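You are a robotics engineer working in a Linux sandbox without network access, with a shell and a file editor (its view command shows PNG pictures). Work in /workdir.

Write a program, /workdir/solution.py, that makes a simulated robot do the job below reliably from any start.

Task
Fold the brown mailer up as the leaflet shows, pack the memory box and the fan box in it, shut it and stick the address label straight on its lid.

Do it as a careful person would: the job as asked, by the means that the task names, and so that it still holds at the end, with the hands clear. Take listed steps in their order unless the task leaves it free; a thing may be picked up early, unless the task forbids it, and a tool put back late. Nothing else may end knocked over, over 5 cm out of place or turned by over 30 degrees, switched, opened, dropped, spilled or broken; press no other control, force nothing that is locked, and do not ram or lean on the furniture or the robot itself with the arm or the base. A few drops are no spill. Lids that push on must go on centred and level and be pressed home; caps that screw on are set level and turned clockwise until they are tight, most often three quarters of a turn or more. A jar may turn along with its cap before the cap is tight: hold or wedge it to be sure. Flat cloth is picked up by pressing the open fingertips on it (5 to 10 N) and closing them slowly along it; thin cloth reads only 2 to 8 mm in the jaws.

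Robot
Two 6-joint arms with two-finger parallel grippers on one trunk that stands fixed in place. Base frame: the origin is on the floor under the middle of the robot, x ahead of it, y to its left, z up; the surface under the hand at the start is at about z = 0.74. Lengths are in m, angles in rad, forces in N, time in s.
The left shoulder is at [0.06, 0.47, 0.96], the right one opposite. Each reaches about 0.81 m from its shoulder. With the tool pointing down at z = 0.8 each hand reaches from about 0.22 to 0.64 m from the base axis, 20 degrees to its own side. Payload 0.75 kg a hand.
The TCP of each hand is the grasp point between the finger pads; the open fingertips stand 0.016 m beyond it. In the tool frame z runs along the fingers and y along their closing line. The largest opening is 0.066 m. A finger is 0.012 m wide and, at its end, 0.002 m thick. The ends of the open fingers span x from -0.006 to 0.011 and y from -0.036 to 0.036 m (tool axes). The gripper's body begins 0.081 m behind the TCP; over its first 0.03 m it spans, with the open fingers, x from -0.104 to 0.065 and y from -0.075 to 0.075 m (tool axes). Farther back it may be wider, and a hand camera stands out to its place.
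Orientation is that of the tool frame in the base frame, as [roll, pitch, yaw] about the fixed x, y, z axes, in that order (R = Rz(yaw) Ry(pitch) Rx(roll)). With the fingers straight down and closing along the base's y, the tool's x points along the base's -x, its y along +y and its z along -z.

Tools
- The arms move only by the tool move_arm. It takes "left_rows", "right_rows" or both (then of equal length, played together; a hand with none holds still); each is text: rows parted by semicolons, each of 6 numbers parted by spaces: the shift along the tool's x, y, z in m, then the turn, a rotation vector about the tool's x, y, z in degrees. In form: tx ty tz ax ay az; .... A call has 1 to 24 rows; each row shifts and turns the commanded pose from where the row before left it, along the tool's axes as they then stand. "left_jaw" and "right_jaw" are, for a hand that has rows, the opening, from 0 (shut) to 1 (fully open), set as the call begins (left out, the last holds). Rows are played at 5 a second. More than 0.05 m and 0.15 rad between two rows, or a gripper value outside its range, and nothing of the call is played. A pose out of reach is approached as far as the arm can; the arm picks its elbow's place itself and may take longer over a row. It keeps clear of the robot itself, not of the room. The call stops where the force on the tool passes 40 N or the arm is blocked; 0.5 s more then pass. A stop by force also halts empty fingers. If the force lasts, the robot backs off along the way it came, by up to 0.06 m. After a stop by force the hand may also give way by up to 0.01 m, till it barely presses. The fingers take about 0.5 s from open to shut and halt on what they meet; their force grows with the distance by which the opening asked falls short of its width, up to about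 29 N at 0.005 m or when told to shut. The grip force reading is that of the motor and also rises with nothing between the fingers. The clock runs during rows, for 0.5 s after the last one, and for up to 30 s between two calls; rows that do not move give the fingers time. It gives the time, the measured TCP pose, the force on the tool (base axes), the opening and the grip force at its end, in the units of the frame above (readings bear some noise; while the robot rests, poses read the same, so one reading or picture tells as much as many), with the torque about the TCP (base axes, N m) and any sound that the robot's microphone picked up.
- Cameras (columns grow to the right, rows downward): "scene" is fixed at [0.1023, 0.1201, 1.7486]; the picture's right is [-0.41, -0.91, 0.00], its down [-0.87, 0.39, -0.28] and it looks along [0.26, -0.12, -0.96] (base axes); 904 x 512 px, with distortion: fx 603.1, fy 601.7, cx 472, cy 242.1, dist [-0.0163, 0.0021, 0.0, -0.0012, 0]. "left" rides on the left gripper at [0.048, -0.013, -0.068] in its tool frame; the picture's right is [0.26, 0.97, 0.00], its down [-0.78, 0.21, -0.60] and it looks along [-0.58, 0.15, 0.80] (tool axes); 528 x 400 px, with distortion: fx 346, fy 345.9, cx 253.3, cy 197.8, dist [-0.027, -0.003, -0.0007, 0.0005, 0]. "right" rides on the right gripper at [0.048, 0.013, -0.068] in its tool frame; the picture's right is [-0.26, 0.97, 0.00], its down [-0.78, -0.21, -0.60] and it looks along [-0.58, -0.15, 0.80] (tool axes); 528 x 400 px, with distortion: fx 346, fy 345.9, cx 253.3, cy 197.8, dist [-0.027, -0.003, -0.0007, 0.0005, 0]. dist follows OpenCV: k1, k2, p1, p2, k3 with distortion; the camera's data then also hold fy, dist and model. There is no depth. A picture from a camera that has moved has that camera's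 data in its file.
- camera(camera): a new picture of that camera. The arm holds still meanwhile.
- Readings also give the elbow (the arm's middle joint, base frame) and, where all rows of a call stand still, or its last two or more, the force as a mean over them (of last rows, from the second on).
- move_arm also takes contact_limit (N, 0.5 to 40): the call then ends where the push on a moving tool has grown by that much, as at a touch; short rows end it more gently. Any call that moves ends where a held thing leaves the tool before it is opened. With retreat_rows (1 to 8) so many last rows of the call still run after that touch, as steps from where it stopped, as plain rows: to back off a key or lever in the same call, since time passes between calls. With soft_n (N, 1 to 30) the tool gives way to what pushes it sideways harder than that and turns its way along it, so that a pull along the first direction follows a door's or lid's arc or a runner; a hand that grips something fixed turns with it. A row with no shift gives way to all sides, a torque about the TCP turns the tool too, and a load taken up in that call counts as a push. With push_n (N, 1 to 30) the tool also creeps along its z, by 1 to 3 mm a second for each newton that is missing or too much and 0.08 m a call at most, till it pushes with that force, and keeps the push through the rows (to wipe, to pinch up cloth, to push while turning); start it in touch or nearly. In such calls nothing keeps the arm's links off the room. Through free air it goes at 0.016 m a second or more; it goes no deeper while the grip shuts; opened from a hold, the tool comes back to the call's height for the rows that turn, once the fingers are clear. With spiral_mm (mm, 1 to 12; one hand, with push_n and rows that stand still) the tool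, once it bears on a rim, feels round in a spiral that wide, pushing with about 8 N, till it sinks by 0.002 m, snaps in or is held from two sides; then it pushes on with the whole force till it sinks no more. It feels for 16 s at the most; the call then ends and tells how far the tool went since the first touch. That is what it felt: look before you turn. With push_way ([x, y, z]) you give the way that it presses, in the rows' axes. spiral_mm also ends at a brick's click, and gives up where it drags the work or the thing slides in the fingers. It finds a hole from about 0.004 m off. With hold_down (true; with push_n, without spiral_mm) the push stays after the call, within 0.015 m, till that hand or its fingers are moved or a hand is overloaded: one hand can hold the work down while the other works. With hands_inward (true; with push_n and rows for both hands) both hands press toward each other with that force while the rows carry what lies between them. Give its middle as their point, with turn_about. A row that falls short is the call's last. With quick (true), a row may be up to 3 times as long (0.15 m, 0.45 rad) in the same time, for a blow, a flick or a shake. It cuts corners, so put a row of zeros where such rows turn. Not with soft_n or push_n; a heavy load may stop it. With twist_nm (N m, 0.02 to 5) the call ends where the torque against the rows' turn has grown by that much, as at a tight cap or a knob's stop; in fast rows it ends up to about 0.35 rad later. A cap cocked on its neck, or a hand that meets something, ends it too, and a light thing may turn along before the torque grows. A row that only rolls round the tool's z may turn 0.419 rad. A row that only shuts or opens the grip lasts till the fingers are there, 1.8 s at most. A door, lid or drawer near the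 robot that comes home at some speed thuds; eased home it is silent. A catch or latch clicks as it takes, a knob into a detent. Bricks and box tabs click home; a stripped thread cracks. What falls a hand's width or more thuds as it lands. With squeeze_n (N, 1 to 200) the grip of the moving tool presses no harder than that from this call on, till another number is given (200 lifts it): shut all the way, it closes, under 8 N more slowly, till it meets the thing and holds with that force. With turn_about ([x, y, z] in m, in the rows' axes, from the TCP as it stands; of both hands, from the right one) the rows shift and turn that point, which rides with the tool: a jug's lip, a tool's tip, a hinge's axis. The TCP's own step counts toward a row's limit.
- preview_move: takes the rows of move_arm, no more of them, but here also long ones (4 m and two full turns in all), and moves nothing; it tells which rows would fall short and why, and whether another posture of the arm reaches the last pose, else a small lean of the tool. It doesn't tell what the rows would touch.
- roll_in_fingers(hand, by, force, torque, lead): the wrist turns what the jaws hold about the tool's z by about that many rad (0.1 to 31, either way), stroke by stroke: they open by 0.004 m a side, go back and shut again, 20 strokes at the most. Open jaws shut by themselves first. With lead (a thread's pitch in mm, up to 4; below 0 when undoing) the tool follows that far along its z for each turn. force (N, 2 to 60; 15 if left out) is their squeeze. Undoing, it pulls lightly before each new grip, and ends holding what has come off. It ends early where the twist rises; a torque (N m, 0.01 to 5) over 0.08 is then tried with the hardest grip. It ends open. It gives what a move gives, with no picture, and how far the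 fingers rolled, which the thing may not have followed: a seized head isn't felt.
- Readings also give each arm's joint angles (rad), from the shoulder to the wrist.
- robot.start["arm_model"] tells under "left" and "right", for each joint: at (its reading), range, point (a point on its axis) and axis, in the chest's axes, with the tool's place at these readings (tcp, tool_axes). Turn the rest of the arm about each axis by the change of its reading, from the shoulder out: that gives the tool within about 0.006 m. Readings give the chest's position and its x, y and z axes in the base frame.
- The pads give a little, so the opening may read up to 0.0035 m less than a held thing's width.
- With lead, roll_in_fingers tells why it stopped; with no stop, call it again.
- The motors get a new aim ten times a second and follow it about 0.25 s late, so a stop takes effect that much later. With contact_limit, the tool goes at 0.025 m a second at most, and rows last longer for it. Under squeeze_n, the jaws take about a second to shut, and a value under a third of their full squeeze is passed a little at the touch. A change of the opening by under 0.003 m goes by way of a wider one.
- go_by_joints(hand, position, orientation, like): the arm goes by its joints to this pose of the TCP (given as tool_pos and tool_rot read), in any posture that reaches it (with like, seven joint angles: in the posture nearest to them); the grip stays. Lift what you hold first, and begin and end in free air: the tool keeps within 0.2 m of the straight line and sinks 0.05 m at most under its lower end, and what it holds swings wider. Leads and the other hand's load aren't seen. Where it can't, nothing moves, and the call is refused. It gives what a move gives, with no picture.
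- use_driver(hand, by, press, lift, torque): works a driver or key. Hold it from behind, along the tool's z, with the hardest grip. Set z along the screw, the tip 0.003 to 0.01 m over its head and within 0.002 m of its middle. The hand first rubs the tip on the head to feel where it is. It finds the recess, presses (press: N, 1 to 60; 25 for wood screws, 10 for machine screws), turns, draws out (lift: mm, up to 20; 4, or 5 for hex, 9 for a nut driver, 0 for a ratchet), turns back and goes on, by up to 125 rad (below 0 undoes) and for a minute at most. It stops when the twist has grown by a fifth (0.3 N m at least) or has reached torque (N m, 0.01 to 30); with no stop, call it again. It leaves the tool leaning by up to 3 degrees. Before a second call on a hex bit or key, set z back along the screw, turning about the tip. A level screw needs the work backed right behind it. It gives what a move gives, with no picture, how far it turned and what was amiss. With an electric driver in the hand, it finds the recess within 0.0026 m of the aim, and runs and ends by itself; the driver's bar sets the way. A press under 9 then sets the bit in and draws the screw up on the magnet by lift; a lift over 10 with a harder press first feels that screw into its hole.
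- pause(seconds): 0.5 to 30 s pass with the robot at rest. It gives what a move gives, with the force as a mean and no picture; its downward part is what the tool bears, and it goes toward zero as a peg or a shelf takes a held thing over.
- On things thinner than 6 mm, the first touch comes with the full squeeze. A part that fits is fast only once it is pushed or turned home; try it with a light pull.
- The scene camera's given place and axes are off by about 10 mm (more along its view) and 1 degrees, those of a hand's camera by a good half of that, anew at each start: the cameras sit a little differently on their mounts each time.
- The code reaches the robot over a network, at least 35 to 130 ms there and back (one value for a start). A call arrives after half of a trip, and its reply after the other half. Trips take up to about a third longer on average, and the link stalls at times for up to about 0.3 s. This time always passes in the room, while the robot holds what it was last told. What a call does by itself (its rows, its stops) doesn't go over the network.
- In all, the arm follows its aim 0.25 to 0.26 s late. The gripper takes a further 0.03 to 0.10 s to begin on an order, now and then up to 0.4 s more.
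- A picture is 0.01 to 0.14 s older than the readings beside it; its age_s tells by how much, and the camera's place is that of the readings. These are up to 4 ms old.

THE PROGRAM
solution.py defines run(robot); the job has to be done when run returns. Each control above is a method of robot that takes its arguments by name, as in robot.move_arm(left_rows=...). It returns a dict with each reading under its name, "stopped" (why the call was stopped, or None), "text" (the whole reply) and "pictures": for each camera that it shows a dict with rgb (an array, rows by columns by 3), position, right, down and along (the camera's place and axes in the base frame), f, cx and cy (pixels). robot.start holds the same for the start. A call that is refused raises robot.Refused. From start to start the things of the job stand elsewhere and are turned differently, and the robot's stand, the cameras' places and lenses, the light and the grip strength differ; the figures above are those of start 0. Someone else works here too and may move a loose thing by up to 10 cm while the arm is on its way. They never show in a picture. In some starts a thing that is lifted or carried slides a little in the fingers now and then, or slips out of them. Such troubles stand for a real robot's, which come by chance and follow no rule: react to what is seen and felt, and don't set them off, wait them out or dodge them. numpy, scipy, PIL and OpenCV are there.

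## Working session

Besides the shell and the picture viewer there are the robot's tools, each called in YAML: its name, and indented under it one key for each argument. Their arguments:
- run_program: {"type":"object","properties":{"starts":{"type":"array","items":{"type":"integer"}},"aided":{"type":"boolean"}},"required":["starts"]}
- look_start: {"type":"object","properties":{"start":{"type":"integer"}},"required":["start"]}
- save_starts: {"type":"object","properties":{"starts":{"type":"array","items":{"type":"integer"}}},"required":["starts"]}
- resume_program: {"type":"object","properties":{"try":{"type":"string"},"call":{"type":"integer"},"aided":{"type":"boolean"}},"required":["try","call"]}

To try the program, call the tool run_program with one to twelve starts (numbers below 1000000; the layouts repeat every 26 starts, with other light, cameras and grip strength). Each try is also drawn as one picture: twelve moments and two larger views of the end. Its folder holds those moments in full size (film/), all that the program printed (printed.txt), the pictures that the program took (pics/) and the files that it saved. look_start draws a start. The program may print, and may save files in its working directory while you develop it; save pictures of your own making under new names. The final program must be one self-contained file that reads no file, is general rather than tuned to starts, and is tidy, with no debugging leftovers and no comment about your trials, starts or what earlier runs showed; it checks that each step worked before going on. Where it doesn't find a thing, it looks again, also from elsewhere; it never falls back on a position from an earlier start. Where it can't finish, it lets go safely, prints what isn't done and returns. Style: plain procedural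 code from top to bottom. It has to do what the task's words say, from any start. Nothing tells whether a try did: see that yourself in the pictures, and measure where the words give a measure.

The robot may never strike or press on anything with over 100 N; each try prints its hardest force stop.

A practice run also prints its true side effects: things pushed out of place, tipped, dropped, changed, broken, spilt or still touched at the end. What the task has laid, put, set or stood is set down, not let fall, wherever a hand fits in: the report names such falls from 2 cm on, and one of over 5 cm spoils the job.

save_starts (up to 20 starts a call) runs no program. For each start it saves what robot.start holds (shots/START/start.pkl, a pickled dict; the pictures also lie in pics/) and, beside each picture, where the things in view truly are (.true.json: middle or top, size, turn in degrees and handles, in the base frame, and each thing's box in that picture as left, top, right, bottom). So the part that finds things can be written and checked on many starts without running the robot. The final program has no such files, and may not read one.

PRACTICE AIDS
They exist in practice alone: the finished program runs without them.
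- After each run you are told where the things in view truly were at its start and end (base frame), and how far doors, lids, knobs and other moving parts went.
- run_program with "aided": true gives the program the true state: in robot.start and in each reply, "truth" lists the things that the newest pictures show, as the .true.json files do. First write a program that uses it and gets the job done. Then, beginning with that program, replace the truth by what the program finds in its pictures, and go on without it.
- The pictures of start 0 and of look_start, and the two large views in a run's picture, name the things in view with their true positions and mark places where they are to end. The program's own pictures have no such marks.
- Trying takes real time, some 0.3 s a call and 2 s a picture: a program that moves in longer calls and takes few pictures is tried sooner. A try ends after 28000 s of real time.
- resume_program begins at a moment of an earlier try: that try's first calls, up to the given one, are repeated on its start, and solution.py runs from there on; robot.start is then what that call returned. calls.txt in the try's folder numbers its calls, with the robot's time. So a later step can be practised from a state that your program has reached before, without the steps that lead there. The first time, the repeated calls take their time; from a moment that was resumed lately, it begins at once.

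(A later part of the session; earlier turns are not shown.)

run_program:
  starts: [0]
  aided: true

```text
start 0: the program ran to its end; ended at 30 s after 32 calls; force stops 0; side effects: none; picture: runs/004_start0/film.png
truly, at the start (base frame, m): brown mailer middle [0.372, 0.244, 0.741], turned -90.0 degrees; memory box middle [0.349, -0.075, 0.748], turned 179.0 degrees; brown mailer inside top [0.376, 0.244, 0.743], turned -90.0 degrees; fan box middle [0.486, -0.017, 0.751], turned 91.0 degrees; address label middle [0.357, -0.228, 0.815], turned -115.0 degrees; brown mailer back wall middle [0.463, 0.244, 0.741], turned to -0.0 degrees (shut 90.0, open 0.0); brown mailer right back ear middle [0.462, 0.129, 0.741], turned to 0.0 degrees (shut 90.0, open 0.0); brown mailer lid middle [0.552, 0.244, 0.741], turned to -0.0 degrees (shut 90.0, open 0.0); brown mailer left back ear middle [0.461, 0.359, 0.741], turned to 0.0 degrees (shut 90.0, open 0.0); brown mailer right outer wall middle [0.373, 0.116, 0.741], turned to -0.0 degrees (shut 90.0, open 0.0); brown mailer right inner wall middle [0.373, 0.042, 0.741], turned to 0.0 degrees (shut 90.0, open 0.0); brown mailer left outer wall middle [0.372, 0.371, 0.741], turned to -0.0 degrees (shut 90.0, open 0.0); brown mailer front wall middle [0.282, 0.243, 0.741], turned to 0.0 degrees (shut 90.0, open 0.0); label feeder middle [0.381, -0.24, 0.777], turned -115.0 degrees; brown mailer right lid wing middle [0.552, 0.137, 0.741], turned to 0.0 degrees (shut 90.0, open 0.0); brown mailer left lid wing middle [0.551, 0.351, 0.741], turned to 0.0 degrees (shut 90.0, open 0.0)
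truly, at the end (base frame, m): brown mailer middle [0.372, 0.244, 0.741], turned -90.0 degrees; memory box middle [0.349, -0.075, 0.748], turned 179.0 degrees; brown mailer inside top [0.376, 0.244, 0.743], turned -90.0 degrees; fan box middle [0.486, -0.017, 0.751], turned 91.0 degrees; address label middle [0.357, -0.228, 0.815], turned -115.0 degrees; brown mailer right inner wall middle [0.373, 0.042, 0.741], turned to 0.0 degrees (shut 90.0, open 0.0); brown mailer right wall top middle [0.373, 0.079, 0.741], turned to 0.0 degrees (shut 90.0, open 0.0); brown mailer right outer wall middle [0.373, 0.116, 0.741], turned to -0.0 degrees (shut 90.0, open 0.0); brown mailer right front ear middle [0.284, 0.128, 0.741], turned to -0.0 degrees (shut 90.0, open 0.0); brown mailer right back ear middle [0.462, 0.129, 0.741], turned to 0.0 degrees (shut 90.0, open 0.0); label feeder middle [0.381, -0.24, 0.777], turned -115.0 degrees; mailer leaflet middle [0.64, -0.133, 0.873], turned -91.0 degrees; brown mailer front wall middle [0.282, 0.243, 0.741], turned to 0.0 degrees (shut 90.0, open 0.0); brown mailer right lid wing middle [0.552, 0.137, 0.741], turned to 0.0 degrees (shut 90.0, open 0.0); brown mailer back wall middle [0.463, 0.244, 0.741], turned to -0.0 degrees (shut 90.0, open 0.0); brown mailer lid middle [0.552, 0.244, 0.741], turned to -0.0 degrees (shut 90.0, open 0.0)
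truly, parts that move: brown mailer back wall turns from 90 (shut) to 0 (open) degrees: -0 at the start, -0 to -0 on the way, -0 at the end; brown mailer right back ear turns from 90 (shut) to 0 (open) degrees: 0 at the start, 0 to 0 on the way, 0 at the end; brown mailer lid turns from 90 (shut) to 0 (open) degrees: -0 at the start, -0 to -0 on the way, -0 at the end; brown mailer left back ear turns from 90 (shut) to 0 (open) degrees: 0 at the start, 0 to 0 on the way, 0 at the end; brown mailer right outer wall turns from 90 (shut) to 0 (open) degrees: -0 at the start, -0 to -0 on the way, -0 at the end; brown mailer right inner wall turns from 90 (shut) to 0 (open) degrees: 0 at the start, 0 to 0 on the way, 0 at the end; brown mailer left outer wall turns from 90 (shut) to 0 (open) degrees: -0 at the start, -0 to -0 on the way, -0 at the end; brown mailer front wall turns from 90 (shut) to 0 (open) degrees: 0 at the start, 0 to 0 on the way, 0 at the end
left t 1.4 cmd [0.3347 0.2444 1.0781] err mm [ 0.7345  1.2483 -7.5845] deg [0.8399 0.1593 0.5427] F [0.1, 0.1, -4.2] None []
 [0.571, 0.208, 0.0, 1.319, 0.218, 1.955, 0.368]
left t 2.6 cmd [0.3597 0.2444 0.9781] err mm [-0.4655 -2.4517  5.5155] deg [-0.2575 -0.7819  0.1209] F [0.7, -0.4, 2.4] None []
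 [0.546, 0.293, 0.0, 1.482, 0.201, 1.693, 0.278]
left t 4.2 cmd [0.3392 0.3704 0.8458] err mm [ 3.7891 -3.2517  3.5393] deg [-0.5607 -0.8063  0.2954] F [1.3, 0.0, 2.8] None []
 [0.248, 0.449, 0.0, 1.824, 0.154, 1.482, -0.075]
left t 5.4 cmd [0.3392 0.2504 0.8458] err mm [0.7891 2.8483 3.0393] deg [-0.3989 -0.3154 -0.2191] F [-5.7, 4.2, 1.1] None []
 [0.497, 0.557, 0.0, 1.63, 0.288, 1.531, 0.133]
left t 6.8 cmd [0.3392 0.1204 0.8458] err mm [0.0891 0.8483 0.5393] deg [ 0.0551 -0.5885 -0.2375] F [-7.8, 6.4, 1.4] None []
 [0.723, 0.791, 0.0, 1.196, 0.398, 1.655, 0.387]
left t 8.0 cmd [0.4322 0.1704 0.8481] err mm [-0.3655 -0.4517  1.9155] deg [0.2787 0.3165 0.436 ] F [-8.5, 5.9, 2.3] None []
 [0.59, 0.798, 0.0, 1.089, 0.216, 1.597, 0.305]
left t 9.3 cmd [0.4322 0.3204 0.8481] err mm [ 0.3345 -3.3517 -6.3845] deg [0.0174 0.7487 0.301 ] F [8.0, -3.9, -1.6] None []
 [0.326, 0.593, 0.0, 1.501, 0.129, 1.436, 0.028]
left t 10.5 cmd [0.5322 0.3204 0.8481] err mm [-1.6655 -4.7517 -0.3845] deg [-0.1916  0.2132  0.035 ] F [-12.2, 3.4, 0.2] None []
 [0.274, 0.927, 0.0, 0.848, 0.11, 1.752, 0.01]
right t 14.5 cmd [ 0.3504 -0.0158  0.9992] err mm [-2.3517  0.1607  4.6891] deg [ 0.4543 -0.5015  0.0366] F [-2.4, -2.6, 1.8] None []
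left t 16.5 cmd [0.35 0.15 0.94] err mm [ 3.   2.5 -5.5] deg [ 0.722   0.2852 -0.2076] F [6.0, -6.6, 1.0] None []
left t 19.9 cmd [0.35 0.15 0.94] err mm [ 0.5  2.4 -4.4] deg [0.9157 0.2105 0.5863] F [1.5, -1.9, -2.5] None []
left t 23.3 cmd [0.35 0.15 0.94] err mm [ 1.5  1.  -3.6] deg [ 0.4926 -0.1136  0.2297] F [3.0, -3.4, -0.5] None []
left t 24.5 cmd [0.35 0.15 0.94] err mm [ 1.3  1.7 -3.3] deg [0.7215 0.0007 0.1146] F [-2.2, 1.4, -1.3] None []
left t 25.2 cmd [0.35 0.15 0.94] err mm [ 1.4  1.7 -3.2] deg [0.7215 0.0007 0.1146] F [0.6, 2.1, -1.3] None []
left t 26.8 cmd [0.35 0.03 0.98] err mm [-2.2  5.5  0.6] deg [ 0.6069 -0.2865  0.0015] F [-5.6, 9.7, -2.7] None []
left t 30.2 cmd [0.35 0.03 0.98] err mm [-25.1 -13.6  -0.5] deg [ 0.5312  0.2944 -5.7164] F [-12.6, 8.6, -1.1] None []
```

```bash
cd /workdir; ls runs/004_start0 runs/004_start0/pics | tr '\n' ' '; cat > dev/mont.py <<'E'
import sys
from PIL import Image, ImageDraw
# usage: mont.py out cols scale files...
out, cols, sc = sys.argv[1], int(sys.argv[2]), float(sys.argv[3]); fs = sys.argv[4:]
ims = [Image.open(f).convert('RGB') for f in fs]
w = int(max(i.width for i in ims)*sc); h = int(max(i.height for i in ims)*sc)
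W = Image.new('RGB', (cols*w, (len(ims)+cols-1)//cols*h))
for k,(f,i) in enumerate(zip(fs,ims)):
    i = i.resize((int(i.width*sc), int(i.height*sc)), Image.LANCZOS).point(lambda v: 255*(v/255)**0.75)
    ImageDraw.Draw(i).text((3,3), f.split('/')[-1], fill=(255,255,0))
    W.paste(i, (k%cols*w, k//cols*h))
W.save(out)
E
python3 dev/mont.py /tmp/a.png 3 1.2 $(ls runs/004_start0/pics/*_left.png | sed -n 2,10p);  python3 dev/mont.py /tmp/b.png 3 1.2 $(ls runs/004_start0/pics/*_right.png | sed -n 2,10p)
```

```text
runs/004_start0: calls.txt film film.png log.pkl pics printed.txt solution.py  runs/004_start0/pics: 000_left.json 000_left.png 000_right.json 000_right.png 000_scene.json 000_scene.png 002_left.json 002_left.png 004_left.json 004_left.png 006_left.json 006_left.png 009_left.json 009_left.png 011_left.json 011_left.png 013_left.json 013_left.png 015_left.json 015_left.png 018_left.json 018_left.png 022_right.json 022_right.png 024_right.json 024_right.png 027_right.json 027_right.png 030_right.json 030_right.png 031_left.json 031_left.png 033_right.json 033_right.png 036_right.json 036_right.png 037_scene.json 037_scene.png 
```

View /tmp/a.png

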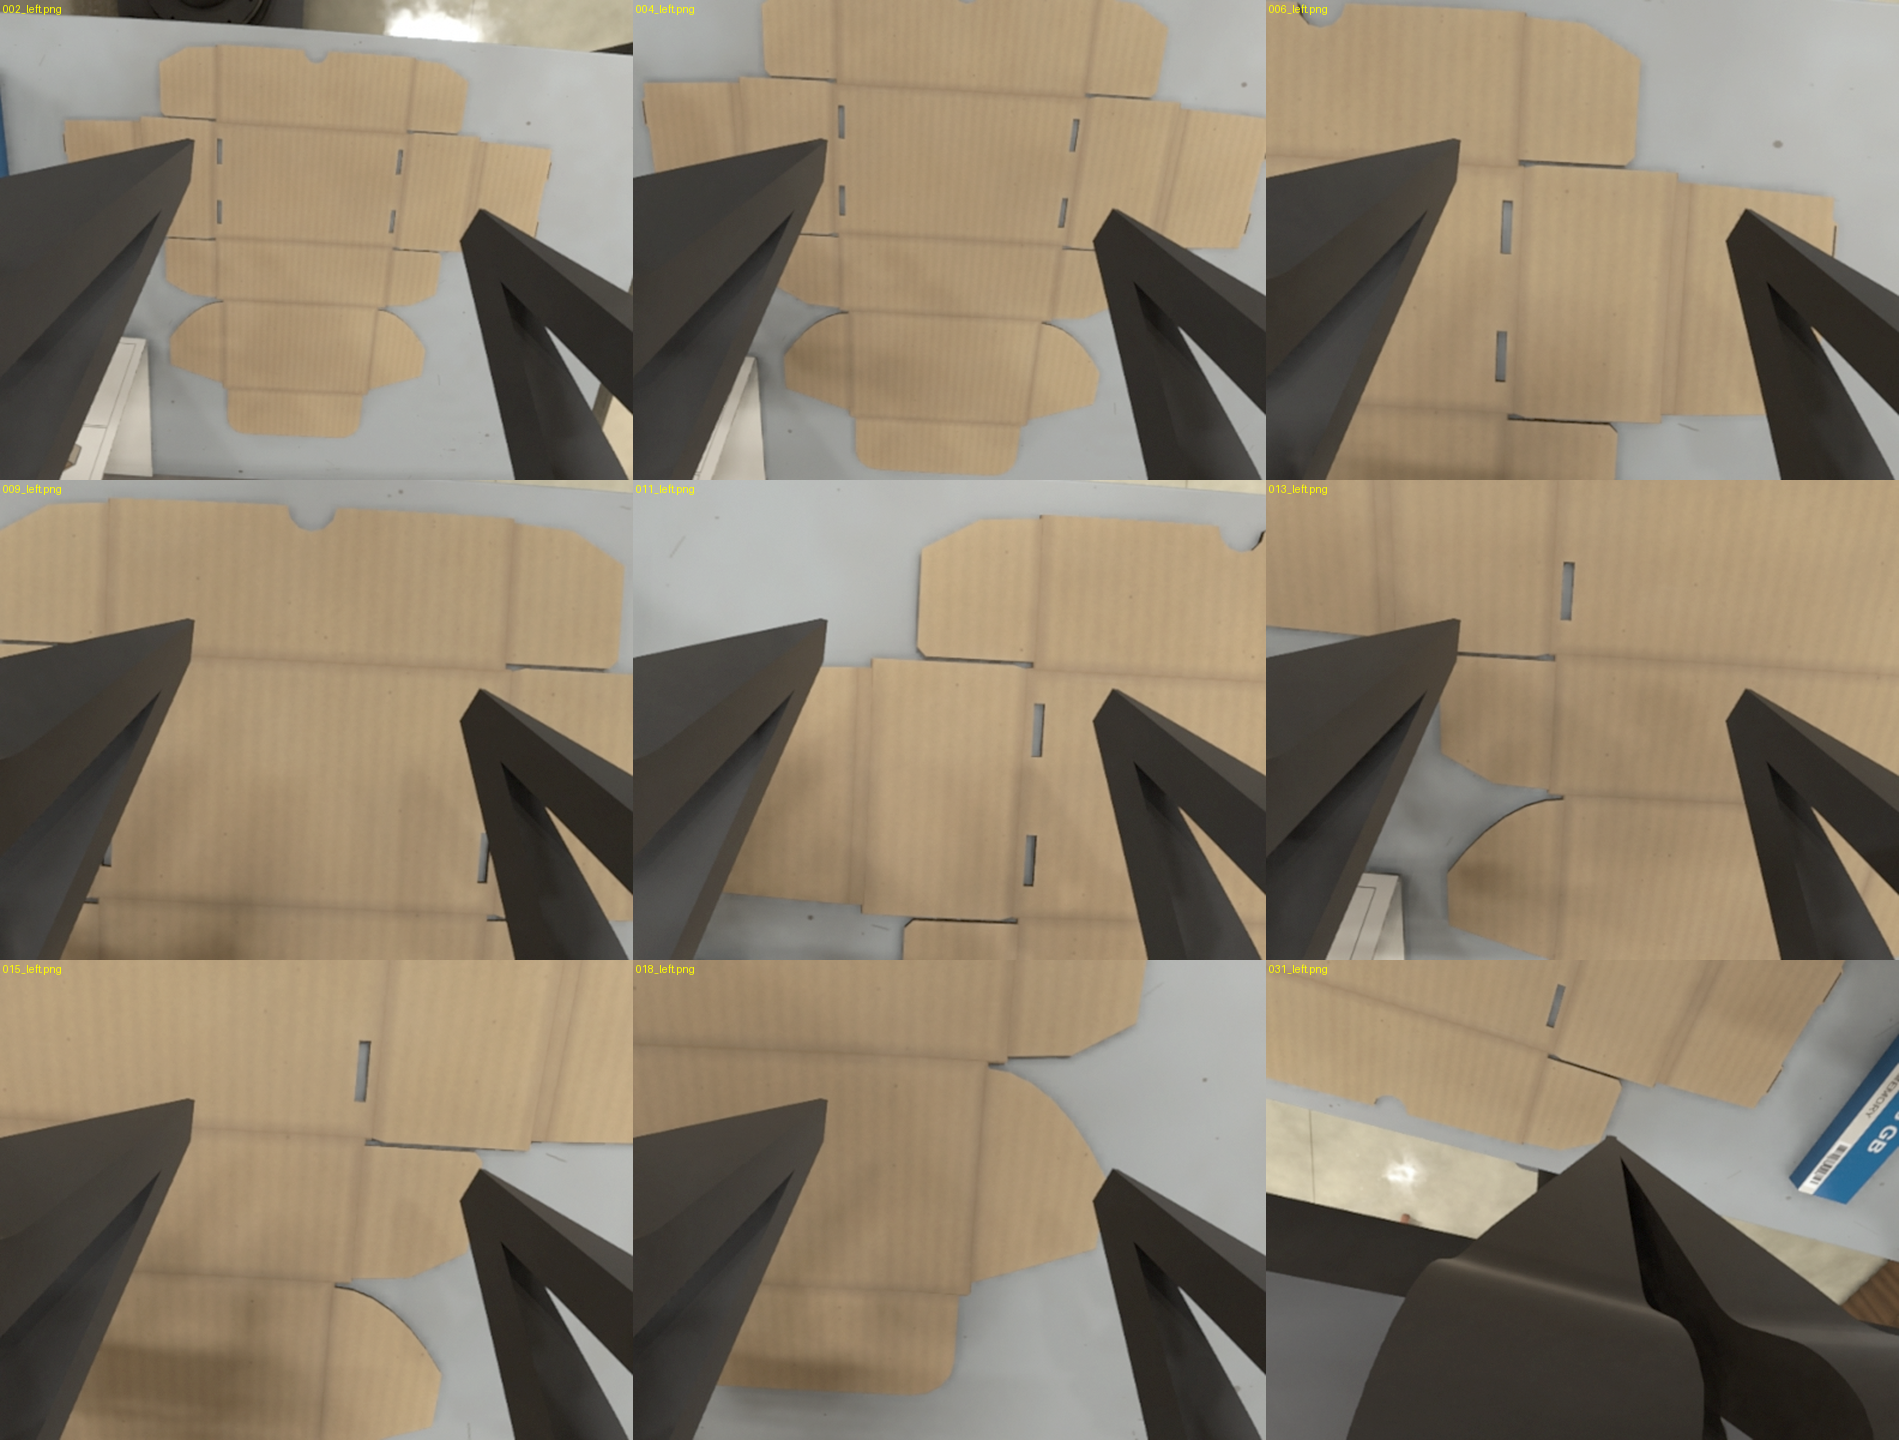

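View /tmp/b.png

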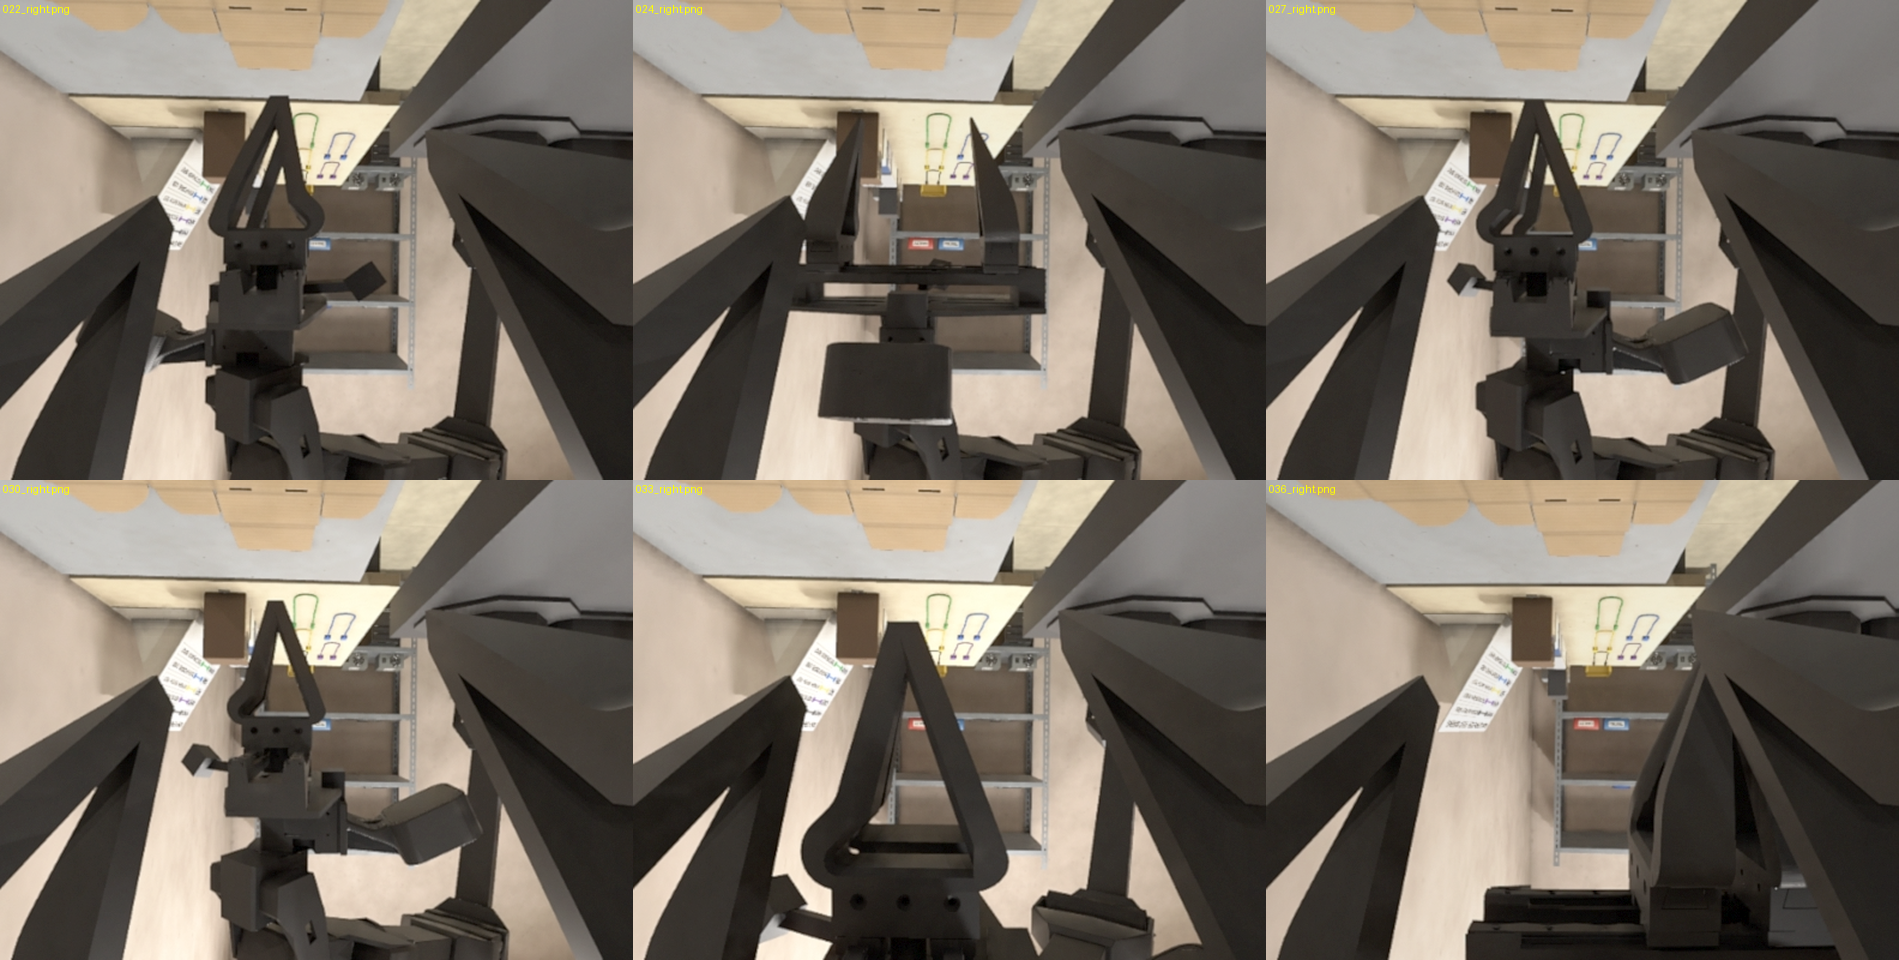

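```bash
cd /workdir; cat > dev/outline.py <<'E'
import numpy as np, cv2, pickle
from scipy.spatial.transform import Rotation as Rot
from scipy.optimize import least_squares
from scipy.ndimage import map_coordinates
np.set_printoptions(precision=2, suppress=True, linewidth=160)
L = pickle.load(open('runs/004_start0/log.pkl','rb'))[:8]
# blank frame: u right, v back, w up, origin at table level
RB = np.array([[0,1,0],[-1,0,0],[0,0,1.]]); RB = Rot.from_euler('z',0.25,degrees=True).as_matrix()@RB; tB = np.array([0.3724,0.2436,0.74])
def cam(pic):
    R = np.column_stack([pic['right'],pic['down'],pic['along']]); u,_,v=np.linalg.svd(R)
    return RB.T@(pic['position']-tB)*1000, RB.T@u@v
def proj(pic,c,R,P):
    q=(P-c)@R; x=q[:,0]/q[:,2]; y=q[:,1]/q[:,2]; k1,k2,p1,p2,_=pic['dist']; r=x*x+y*y; d=1+k1*r+k2*r*r
    return np.c_[pic['f']*(x*d+2*p1*x*y+p2*(r+2*x*x))+pic['cx'], pic['fy']*(y*d+p1*(r+2*y*y)+2*p2*x*y)+pic['cy']]
half=[(0,-114),(10,-124.5),(90,-124.5),(118,-121),(140,-108),(140,-62),(136,-58),(161.5,-56.5),(161.5,-52),(232,-50),(232,50),(161.5,52),(161.5,56.5),(136,58),(140,62),(140,108),(118,121),(90,122),(90,127),(115,142),(140,178),(140,212),(82,230),(77,236),(77,275),(65,290),(0,290)]
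import sys,os
if os.path.exists('dev/half.txt'): half=eval(open('dev/half.txt').read())
poly=np.array(half+[(-a,b) for a,b in half[::-1]],float)
P=[];N=[]
for a,b in zip(poly,np.roll(poly,-1,0)):
    l=np.linalg.norm(b-a)
    if l<3: continue
    for t in np.arange(1.5,l-1,3): P.append(a+(b-a)*t/l); N.append([(b-a)[1]/l,-(b-a)[0]/l])
P=np.c_[np.array(P),np.full(len(P),3.)];N=np.c_[np.array(N),np.zeros(len(N))]
out=[];poses=[]
for l in L:
    pic=l['pic']; im=pic['rgb'].astype(float); g=(im[...,0]-im[...,2])/(im.sum(2)+30)
    dark=cv2.dilate((im.sum(2)<230).astype(np.uint8),np.ones((1,1))); dark=cv2.dilate(cv2.erode(dark,np.ones((7,7))),np.ones((15,15)))
    c0,R0=cam(pic); x=np.zeros(6)
    for rng in [40,25,12,6,4,3]:
        c=c0+x[:3]; R=Rot.from_rotvec(x[3:]).as_matrix()@R0
        PP=P.copy(); PP[:,2]=np.where(((c-P)*N).sum(1)>0,0,3)
        a=proj(pic,c,R,PP); b=proj(pic,c,R,PP+np.c_[-N[:,1],N[:,0],N[:,2]])-a; n=np.c_[b[:,1],-b[:,0]]; n/=np.linalg.norm(n,axis=1)[:,None]
        n*=np.sign(((proj(pic,c,R,PP+N)-a)*n).sum(1))[:,None]
        s=np.arange(-rng-1,rng+1.01,0.25); q=a[:,None]+s[None,:,None]*n[:,None]
        v=map_coordinates(g,[q[...,1],q[...,0]],order=1,cval=np.nan); dk=map_coordinates(dark,[q[...,1],q[...,0]],order=0,cval=1)
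        d=np.nan_to_num(v[:,:-8]-v[:,8:])*(1-dk[:,4:-4]); k=d.argmax(1); ok=d.max(1)>0.04
        tgt=a+s[4:-4][k][:,None]*n
        f=lambda x: np.r_[((proj(pic,c0+x[:3],Rot.from_rotvec(x[3:]).as_matrix()@R0,PP[ok])-tgt[ok])*n[ok]).sum(1), x[:3]/10*rng/3, x[3:]/0.06*rng/3]
        r=least_squares(f,x,loss='cauchy',f_scale=rng/5,x_scale=[1,1,1,.005,.005,.005]); x=r.x
    c=c0+x[:3]; R=Rot.from_rotvec(x[3:]).as_matrix()@R0
    tcp=RB.T@(np.array(l['r']['left_tool_pos'])-tB)*1000
    print(ok.sum(), 'med',np.median(abs(r.fun)).round(2),'cam d',RB@x[:3],'rot',np.degrees(RB@x[3:]),'tcp d',RB@(c+R@R0.T@(tcp-c0)-tcp))
    U,V=np.meshgrid(np.arange(-250,250,1/4),np.arange(310,-140,-1/4))
    q=proj(pic,c,R,np.c_[U.ravel(),V.ravel(),np.full(U.size,3.)]).reshape(*U.shape,2).astype(np.float32)
    w=cv2.remap(1-dark.astype(np.float32),q[...,0],q[...,1],0)/np.sqrt((U-c[0])**2+(V-c[1])**2+c[2]**2)
    o=cv2.remap(pic['rgb'],q[...,0],q[...,1],cv2.INTER_CUBIC)
    if not out: out=[o,w]
    else: m=w>out[1]; out[0][m]=o[m]; out[1][m]=w[m]
o=out[0]
for a,b in poly: cv2.circle(o,(int((a+250)*4),int((310-b)*4)),2,(255,0,0),-1)
for u in range(-240,250,10):
    for v in range(-130,310,10): cv2.circle(o,((u+250)*4,(310-v)*4),2 if u%50==0 and v%50==0 else 0,(0,0,255),-1)
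cv2.imwrite('/tmp/a.png',o[...,::-1])
E
python3 dev/outline.py
```

```text
467 med 0.74 cam d [ 3.7  -5.68 -1.82] rot [-1.19 -0.82  3.35] tcp d [ 4.79 -6.18 -1.56]
360 med 0.78 cam d [-2.2  -8.06 -5.7 ] rot [-0.64 -1.58  3.4 ] tcp d [ 0.   -7.65 -5.1 ]
140 med 0.43 cam d [ 1.64 -9.35 -3.89] rot [ 0.15 -0.18  3.51] tcp d [ 1.89 -9.1  -3.89]
115 med 0.41 cam d [ -5.48 -14.03  -4.85] rot [ 1.05 -1.65  3.19] tcp d [ -3.1  -12.46  -4.82]
108 med 0.5 cam d [ 6.47 -5.95 -3.56] rot [-0.2   1.91  3.2 ] tcp d [ 3.67 -6.32 -3.51]
92 med 0.37 cam d [-11.19   4.69  -1.75] rot [-3.51 -2.76  3.06] tcp d [-7.25  0.84 -0.7 ]
89 med 0.39 cam d [ -8.65 -28.98  -1.62] rot [ 4.21 -2.69  3.66] tcp d [ -5.13 -21.7   -0.33]
82 med 0.51 cam d [ -5.66  -7.58 -10.1 ] rot [-0.34 -2.13  3.04] tcp d [-2.67 -6.96 -9.34]
```

View /tmp/a.png

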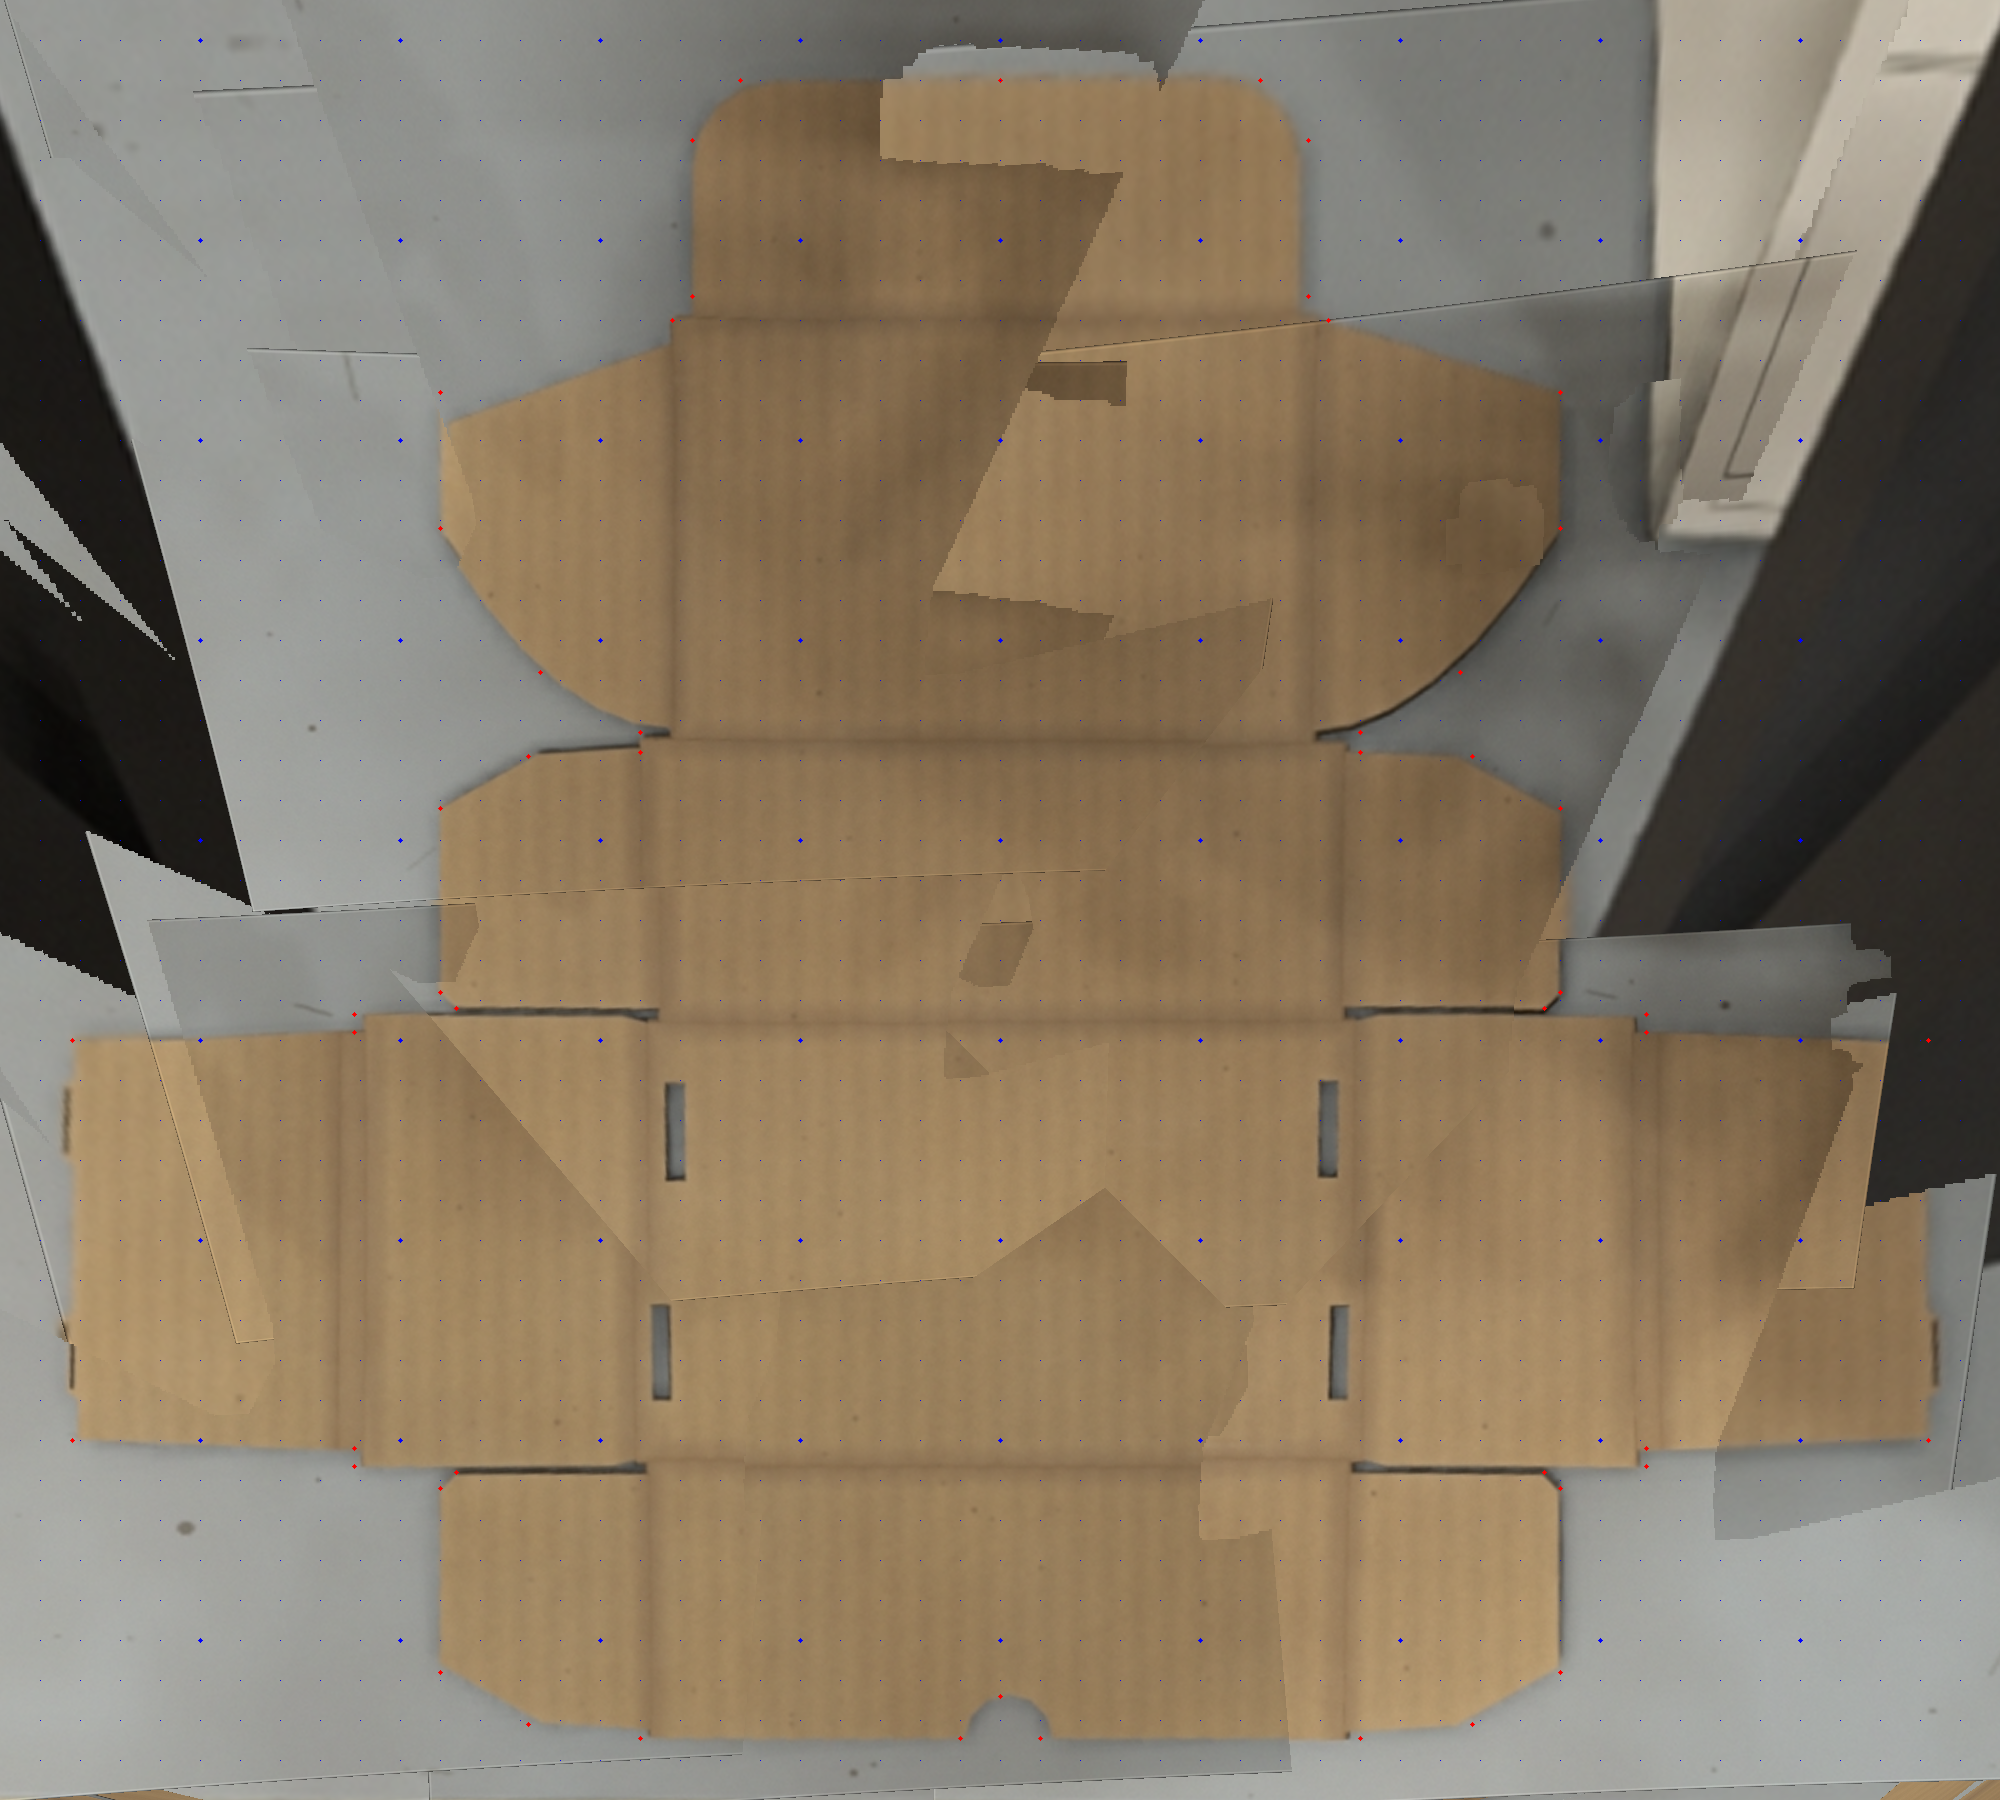

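```bash
cd /workdir; cat > dev/dims.py <<'E'
import json, numpy as np
from collections import defaultdict
np.set_printoptions(precision=1, suppress=True)
D=defaultdict(list)
for s in range(26):
    T={}
    for c in ['scene','left','right']:
        for t in json.load(open(f'shots/{s}/pics/000_{c}.true.json'))['things']: T[t['name']]=t
    m=T['brown mailer']; a=np.radians(m['yaw']); R=np.array([[np.cos(a),-np.sin(a),0],[np.sin(a),np.cos(a),0],[0,0,1]])
    for n,t in T.items():
        if 'pivot' in t:
            for k in ['pivot','centre','handles']:
                if k in t: D[n,k].append(R.T@(np.array(t[k]).ravel()-m['centre'])*1000)
    out=[]
    for n in ['mailer leaflet','label feeder','memory box','fan box']:
        if n in T: out.append(f"{n.split()[0] if 'box' in n else n.split()[1]} {(R.T@(np.array(T[n]['centre'])-m['centre'])*1000)[:2].round()} {T[n]['yaw']-m['yaw']}")
    print(s,*out)
for k in sorted(D): print(k,len(D[k]),np.mean(D[k],0),np.std(D[k],0))
E
python3 dev/dims.py
```

```text
0 feeder [484.   9.] -25.0 memory [319. -23.] 269.0 fan [261. 114.] 181.0
1 leaflet [460. 102.] -16.0 feeder [ 547. -125.] -27.0 memory [ 312. -128.] 61.0 fan [414. -92.] 82.0
2 feeder [548. 220.] 25.0 memory [246. 140.] 174.0 fan [394. 170.] 143.0
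3 memory [335.  75.] 109.0 fan [412. 125.] 96.0
4 leaflet [366. 200.] -16.0 feeder [428. -13.] -29.0 memory [263.  60.] -41.0 fan [235. -92.] -14.0
5 leaflet [363. 188.] -2.0 feeder [522. -35.] 3.0 memory [294. -14.] 262.0 fan [406. -18.] -87.0
6 leaflet [469. 110.] -23.0 feeder [ 516. -175.] -60.0 memory [326. -40.] 24.0 fan [ 332. -180.] 130.0
7 feeder [ 403. -421.] -51.0 memory [ 131. -239.] -13.0 fan [ 241. -387.] 221.0
8 memory [ -76. -185.] 12.0 fan [  82. -394.] 64.0
9 feeder [ 508. -215.] -8.0 memory [388. -58.] -42.0 fan [ 244. -144.] -23.0
10 feeder [504. 178.] 15.0 memory [322. 137.] 202.0 fan [353.  28.] 190.0
11 feeder [558. -10.] 6.0 memory [321. -26.] 82.0 fan [ 392. -111.] 77.0
12 feeder [498.  16.] -14.0 memory [269.  81.] -74.0 fan [367.  73.] 79.0
13 leaflet [387. 340.] 4.0 feeder [544. 174.] 3.0 memory [293.  98.] -81.0 fan [434.  46.] 205.0
14 memory [338. -73.] 83.0 fan [ 405. -160.] 247.0
15 leaflet [531. 165.] -12.0 feeder [655. -45.] -9.0 memory [343. -40.] 222.0 fan [500. -90.] -91.0
16 memory [356.  -5.] 190.0 fan [ 281. -148.] 202.0
17 leaflet [429. 112.] -18.0 feeder [ 509. -121.] -5.0 memory [ 266. -100.] 69.0 fan [ 373. -147.] 232.0
18 leaflet [491. 116.] -7.0 feeder [ 597. -120.] -5.0 memory [311. -62.] 80.0 fan [464. -76.] 253.0
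19 memory [301. -32.] 109.0 fan [425.  41.] 262.0
20 memory [ 456. -183.] -15.0 fan [372. -67.] 79.0
21 leaflet [390. 319.] 9.0 feeder [546.  81.] 19.0 memory [305.  31.] -74.0 fan [422.  26.] -59.0
22 feeder [ 478. -289.] -35.0 memory [ 227. -199.] -53.0 fan [ 323. -306.] 57.0
23 memory [352. 182.] 13.0 fan [345.  76.] 163.0
24 feeder [ 423. -151.] -20.0 memory [ 244. -141.] 207.0 fan [332. -25.] 225.0
25 feeder [547.  64.] 2.0 memory [392. 110.] 188.0 fan [393.  -4.] 253.0
('brown mailer back wall', 'centre') 26 [-0.  90.6  0. ] [0.5 0.4 0. ]
('brown mailer back wall', 'pivot') 26 [ 0.  56.4  0. ] [0.3 0.5 0. ]
('brown mailer front wall', 'centre') 26 [  0.4 -90.2   0. ] [0.6 0.5 0. ]
('brown mailer front wall', 'pivot') 26 [  0.3 -56.5   0. ] [0.5 0.4 0. ]
('brown mailer left back ear', 'centre') 20 [-115.2   88.9    0. ] [0.5 0.7 0. ]
('brown mailer left back ear', 'handles') 20 [-134.4   84.9    0. ] [0.5 0.8 0. ]
('brown mailer left back ear', 'pivot') 20 [-90.  91.   0.] [0.4 0.6 0. ]
('brown mailer left front ear', 'centre') 20 [-114.9  -89.1    0. ] [0.6 0.7 0. ]
('brown mailer left front ear', 'handles') 20 [-134.3  -85.3    0. ] [0.5 0.8 0. ]
('brown mailer left front ear', 'pivot') 20 [-89.8 -91.4   0. ] [0.6 0.7 0. ]
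('brown mailer left inner wall', 'centre') 5 [-201.5   -0.8    0. ] [0.6 1.2 0. ]
('brown mailer left inner wall', 'handles') 5 [-227.3   -0.8    0. ] [0.3 1.5 0. ]
('brown mailer left inner wall', 'pivot') 5 [-167.9   -0.3    0. ] [0.2 1.1 0. ]
('brown mailer left lid wing', 'centre') 6 [-107.7  179.1    0. ] [0.9 0.7 0. ]
('brown mailer left lid wing', 'handles') 6 [-133.6  190.     0. ] [0.8 0.9 0. ]
('brown mailer left lid wing', 'pivot') 6 [-82.4 177.6   0. ] [0.6 0.6 0. ]
('brown mailer left outer wall', 'centre') 25 [-127.4   -0.2    0. ] [0.4 0.7 0.2]
('brown mailer left outer wall', 'pivot') 25 [-93.2  -0.1   0. ] [0.4 0.7 0. ]
('brown mailer left wall top', 'centre') 11 [-164.8   -0.3    0. ] [0.3 1.  0. ]
('brown mailer left wall top', 'pivot') 11 [-161.2   -0.3    0. ] [0.4 0.9 0. ]
('brown mailer lid', 'centre') 13 [ -0.5 179.5   0. ] [0.7 0.6 0. ]
('brown mailer lid', 'pivot') 13 [ -0.3 124.7   0. ] [0.4 0.4 0. ]
('brown mailer right back ear', 'centre') 22 [115.   89.4   0. ] [0.5 0.6 0.2]
('brown mailer right back ear', 'handles') 22 [134.4  85.5   0. ] [0.6 0.6 0.2]
('brown mailer right back ear', 'pivot') 22 [89.8 91.4  0. ] [0.5 0.5 0. ]
('brown mailer right front ear', 'centre') 21 [115.3 -88.9   0. ] [0.7 0.6 0.2]
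('brown mailer right front ear', 'handles') 21 [134.7 -85.1   0. ] [0.7 0.7 0.2]
('brown mailer right front ear', 'pivot') 21 [ 90.2 -90.9   0. ] [0.7 0.5 0. ]
('brown mailer right inner wall', 'centre') 14 [201.9   0.5   0.1] [0.3 1.  0.3]
('brown mailer right inner wall', 'handles') 14 [227.5   0.5   0.1] [0.4 1.1 0.3]
('brown mailer right inner wall', 'pivot') 14 [168.2   0.5   0.1] [0.5 0.8 0.3]
('brown mailer right lid wing', 'centre') 6 [106.7 179.9   0. ] [0.5 0.4 0. ]
('brown mailer right lid wing', 'handles') 6 [132.7 190.7   0. ] [0.4 0.3 0. ]
('brown mailer right lid wing', 'pivot') 6 [ 81.7 178.2   0. ] [0.8 0.2 0. ]
('brown mailer right outer wall', 'centre') 24 [127.7   0.3   0. ] [0.4 0.6 0.2]
('brown mailer right outer wall', 'pivot') 24 [93.4  0.3  0. ] [0.4 0.5 0. ]
('brown mailer right wall top', 'centre') 19 [165.    0.3   0.1] [0.4 0.7 0.2]
('brown mailer right wall top', 'pivot') 19 [161.4   0.4   0.1] [0.4 0.8 0.2]
```

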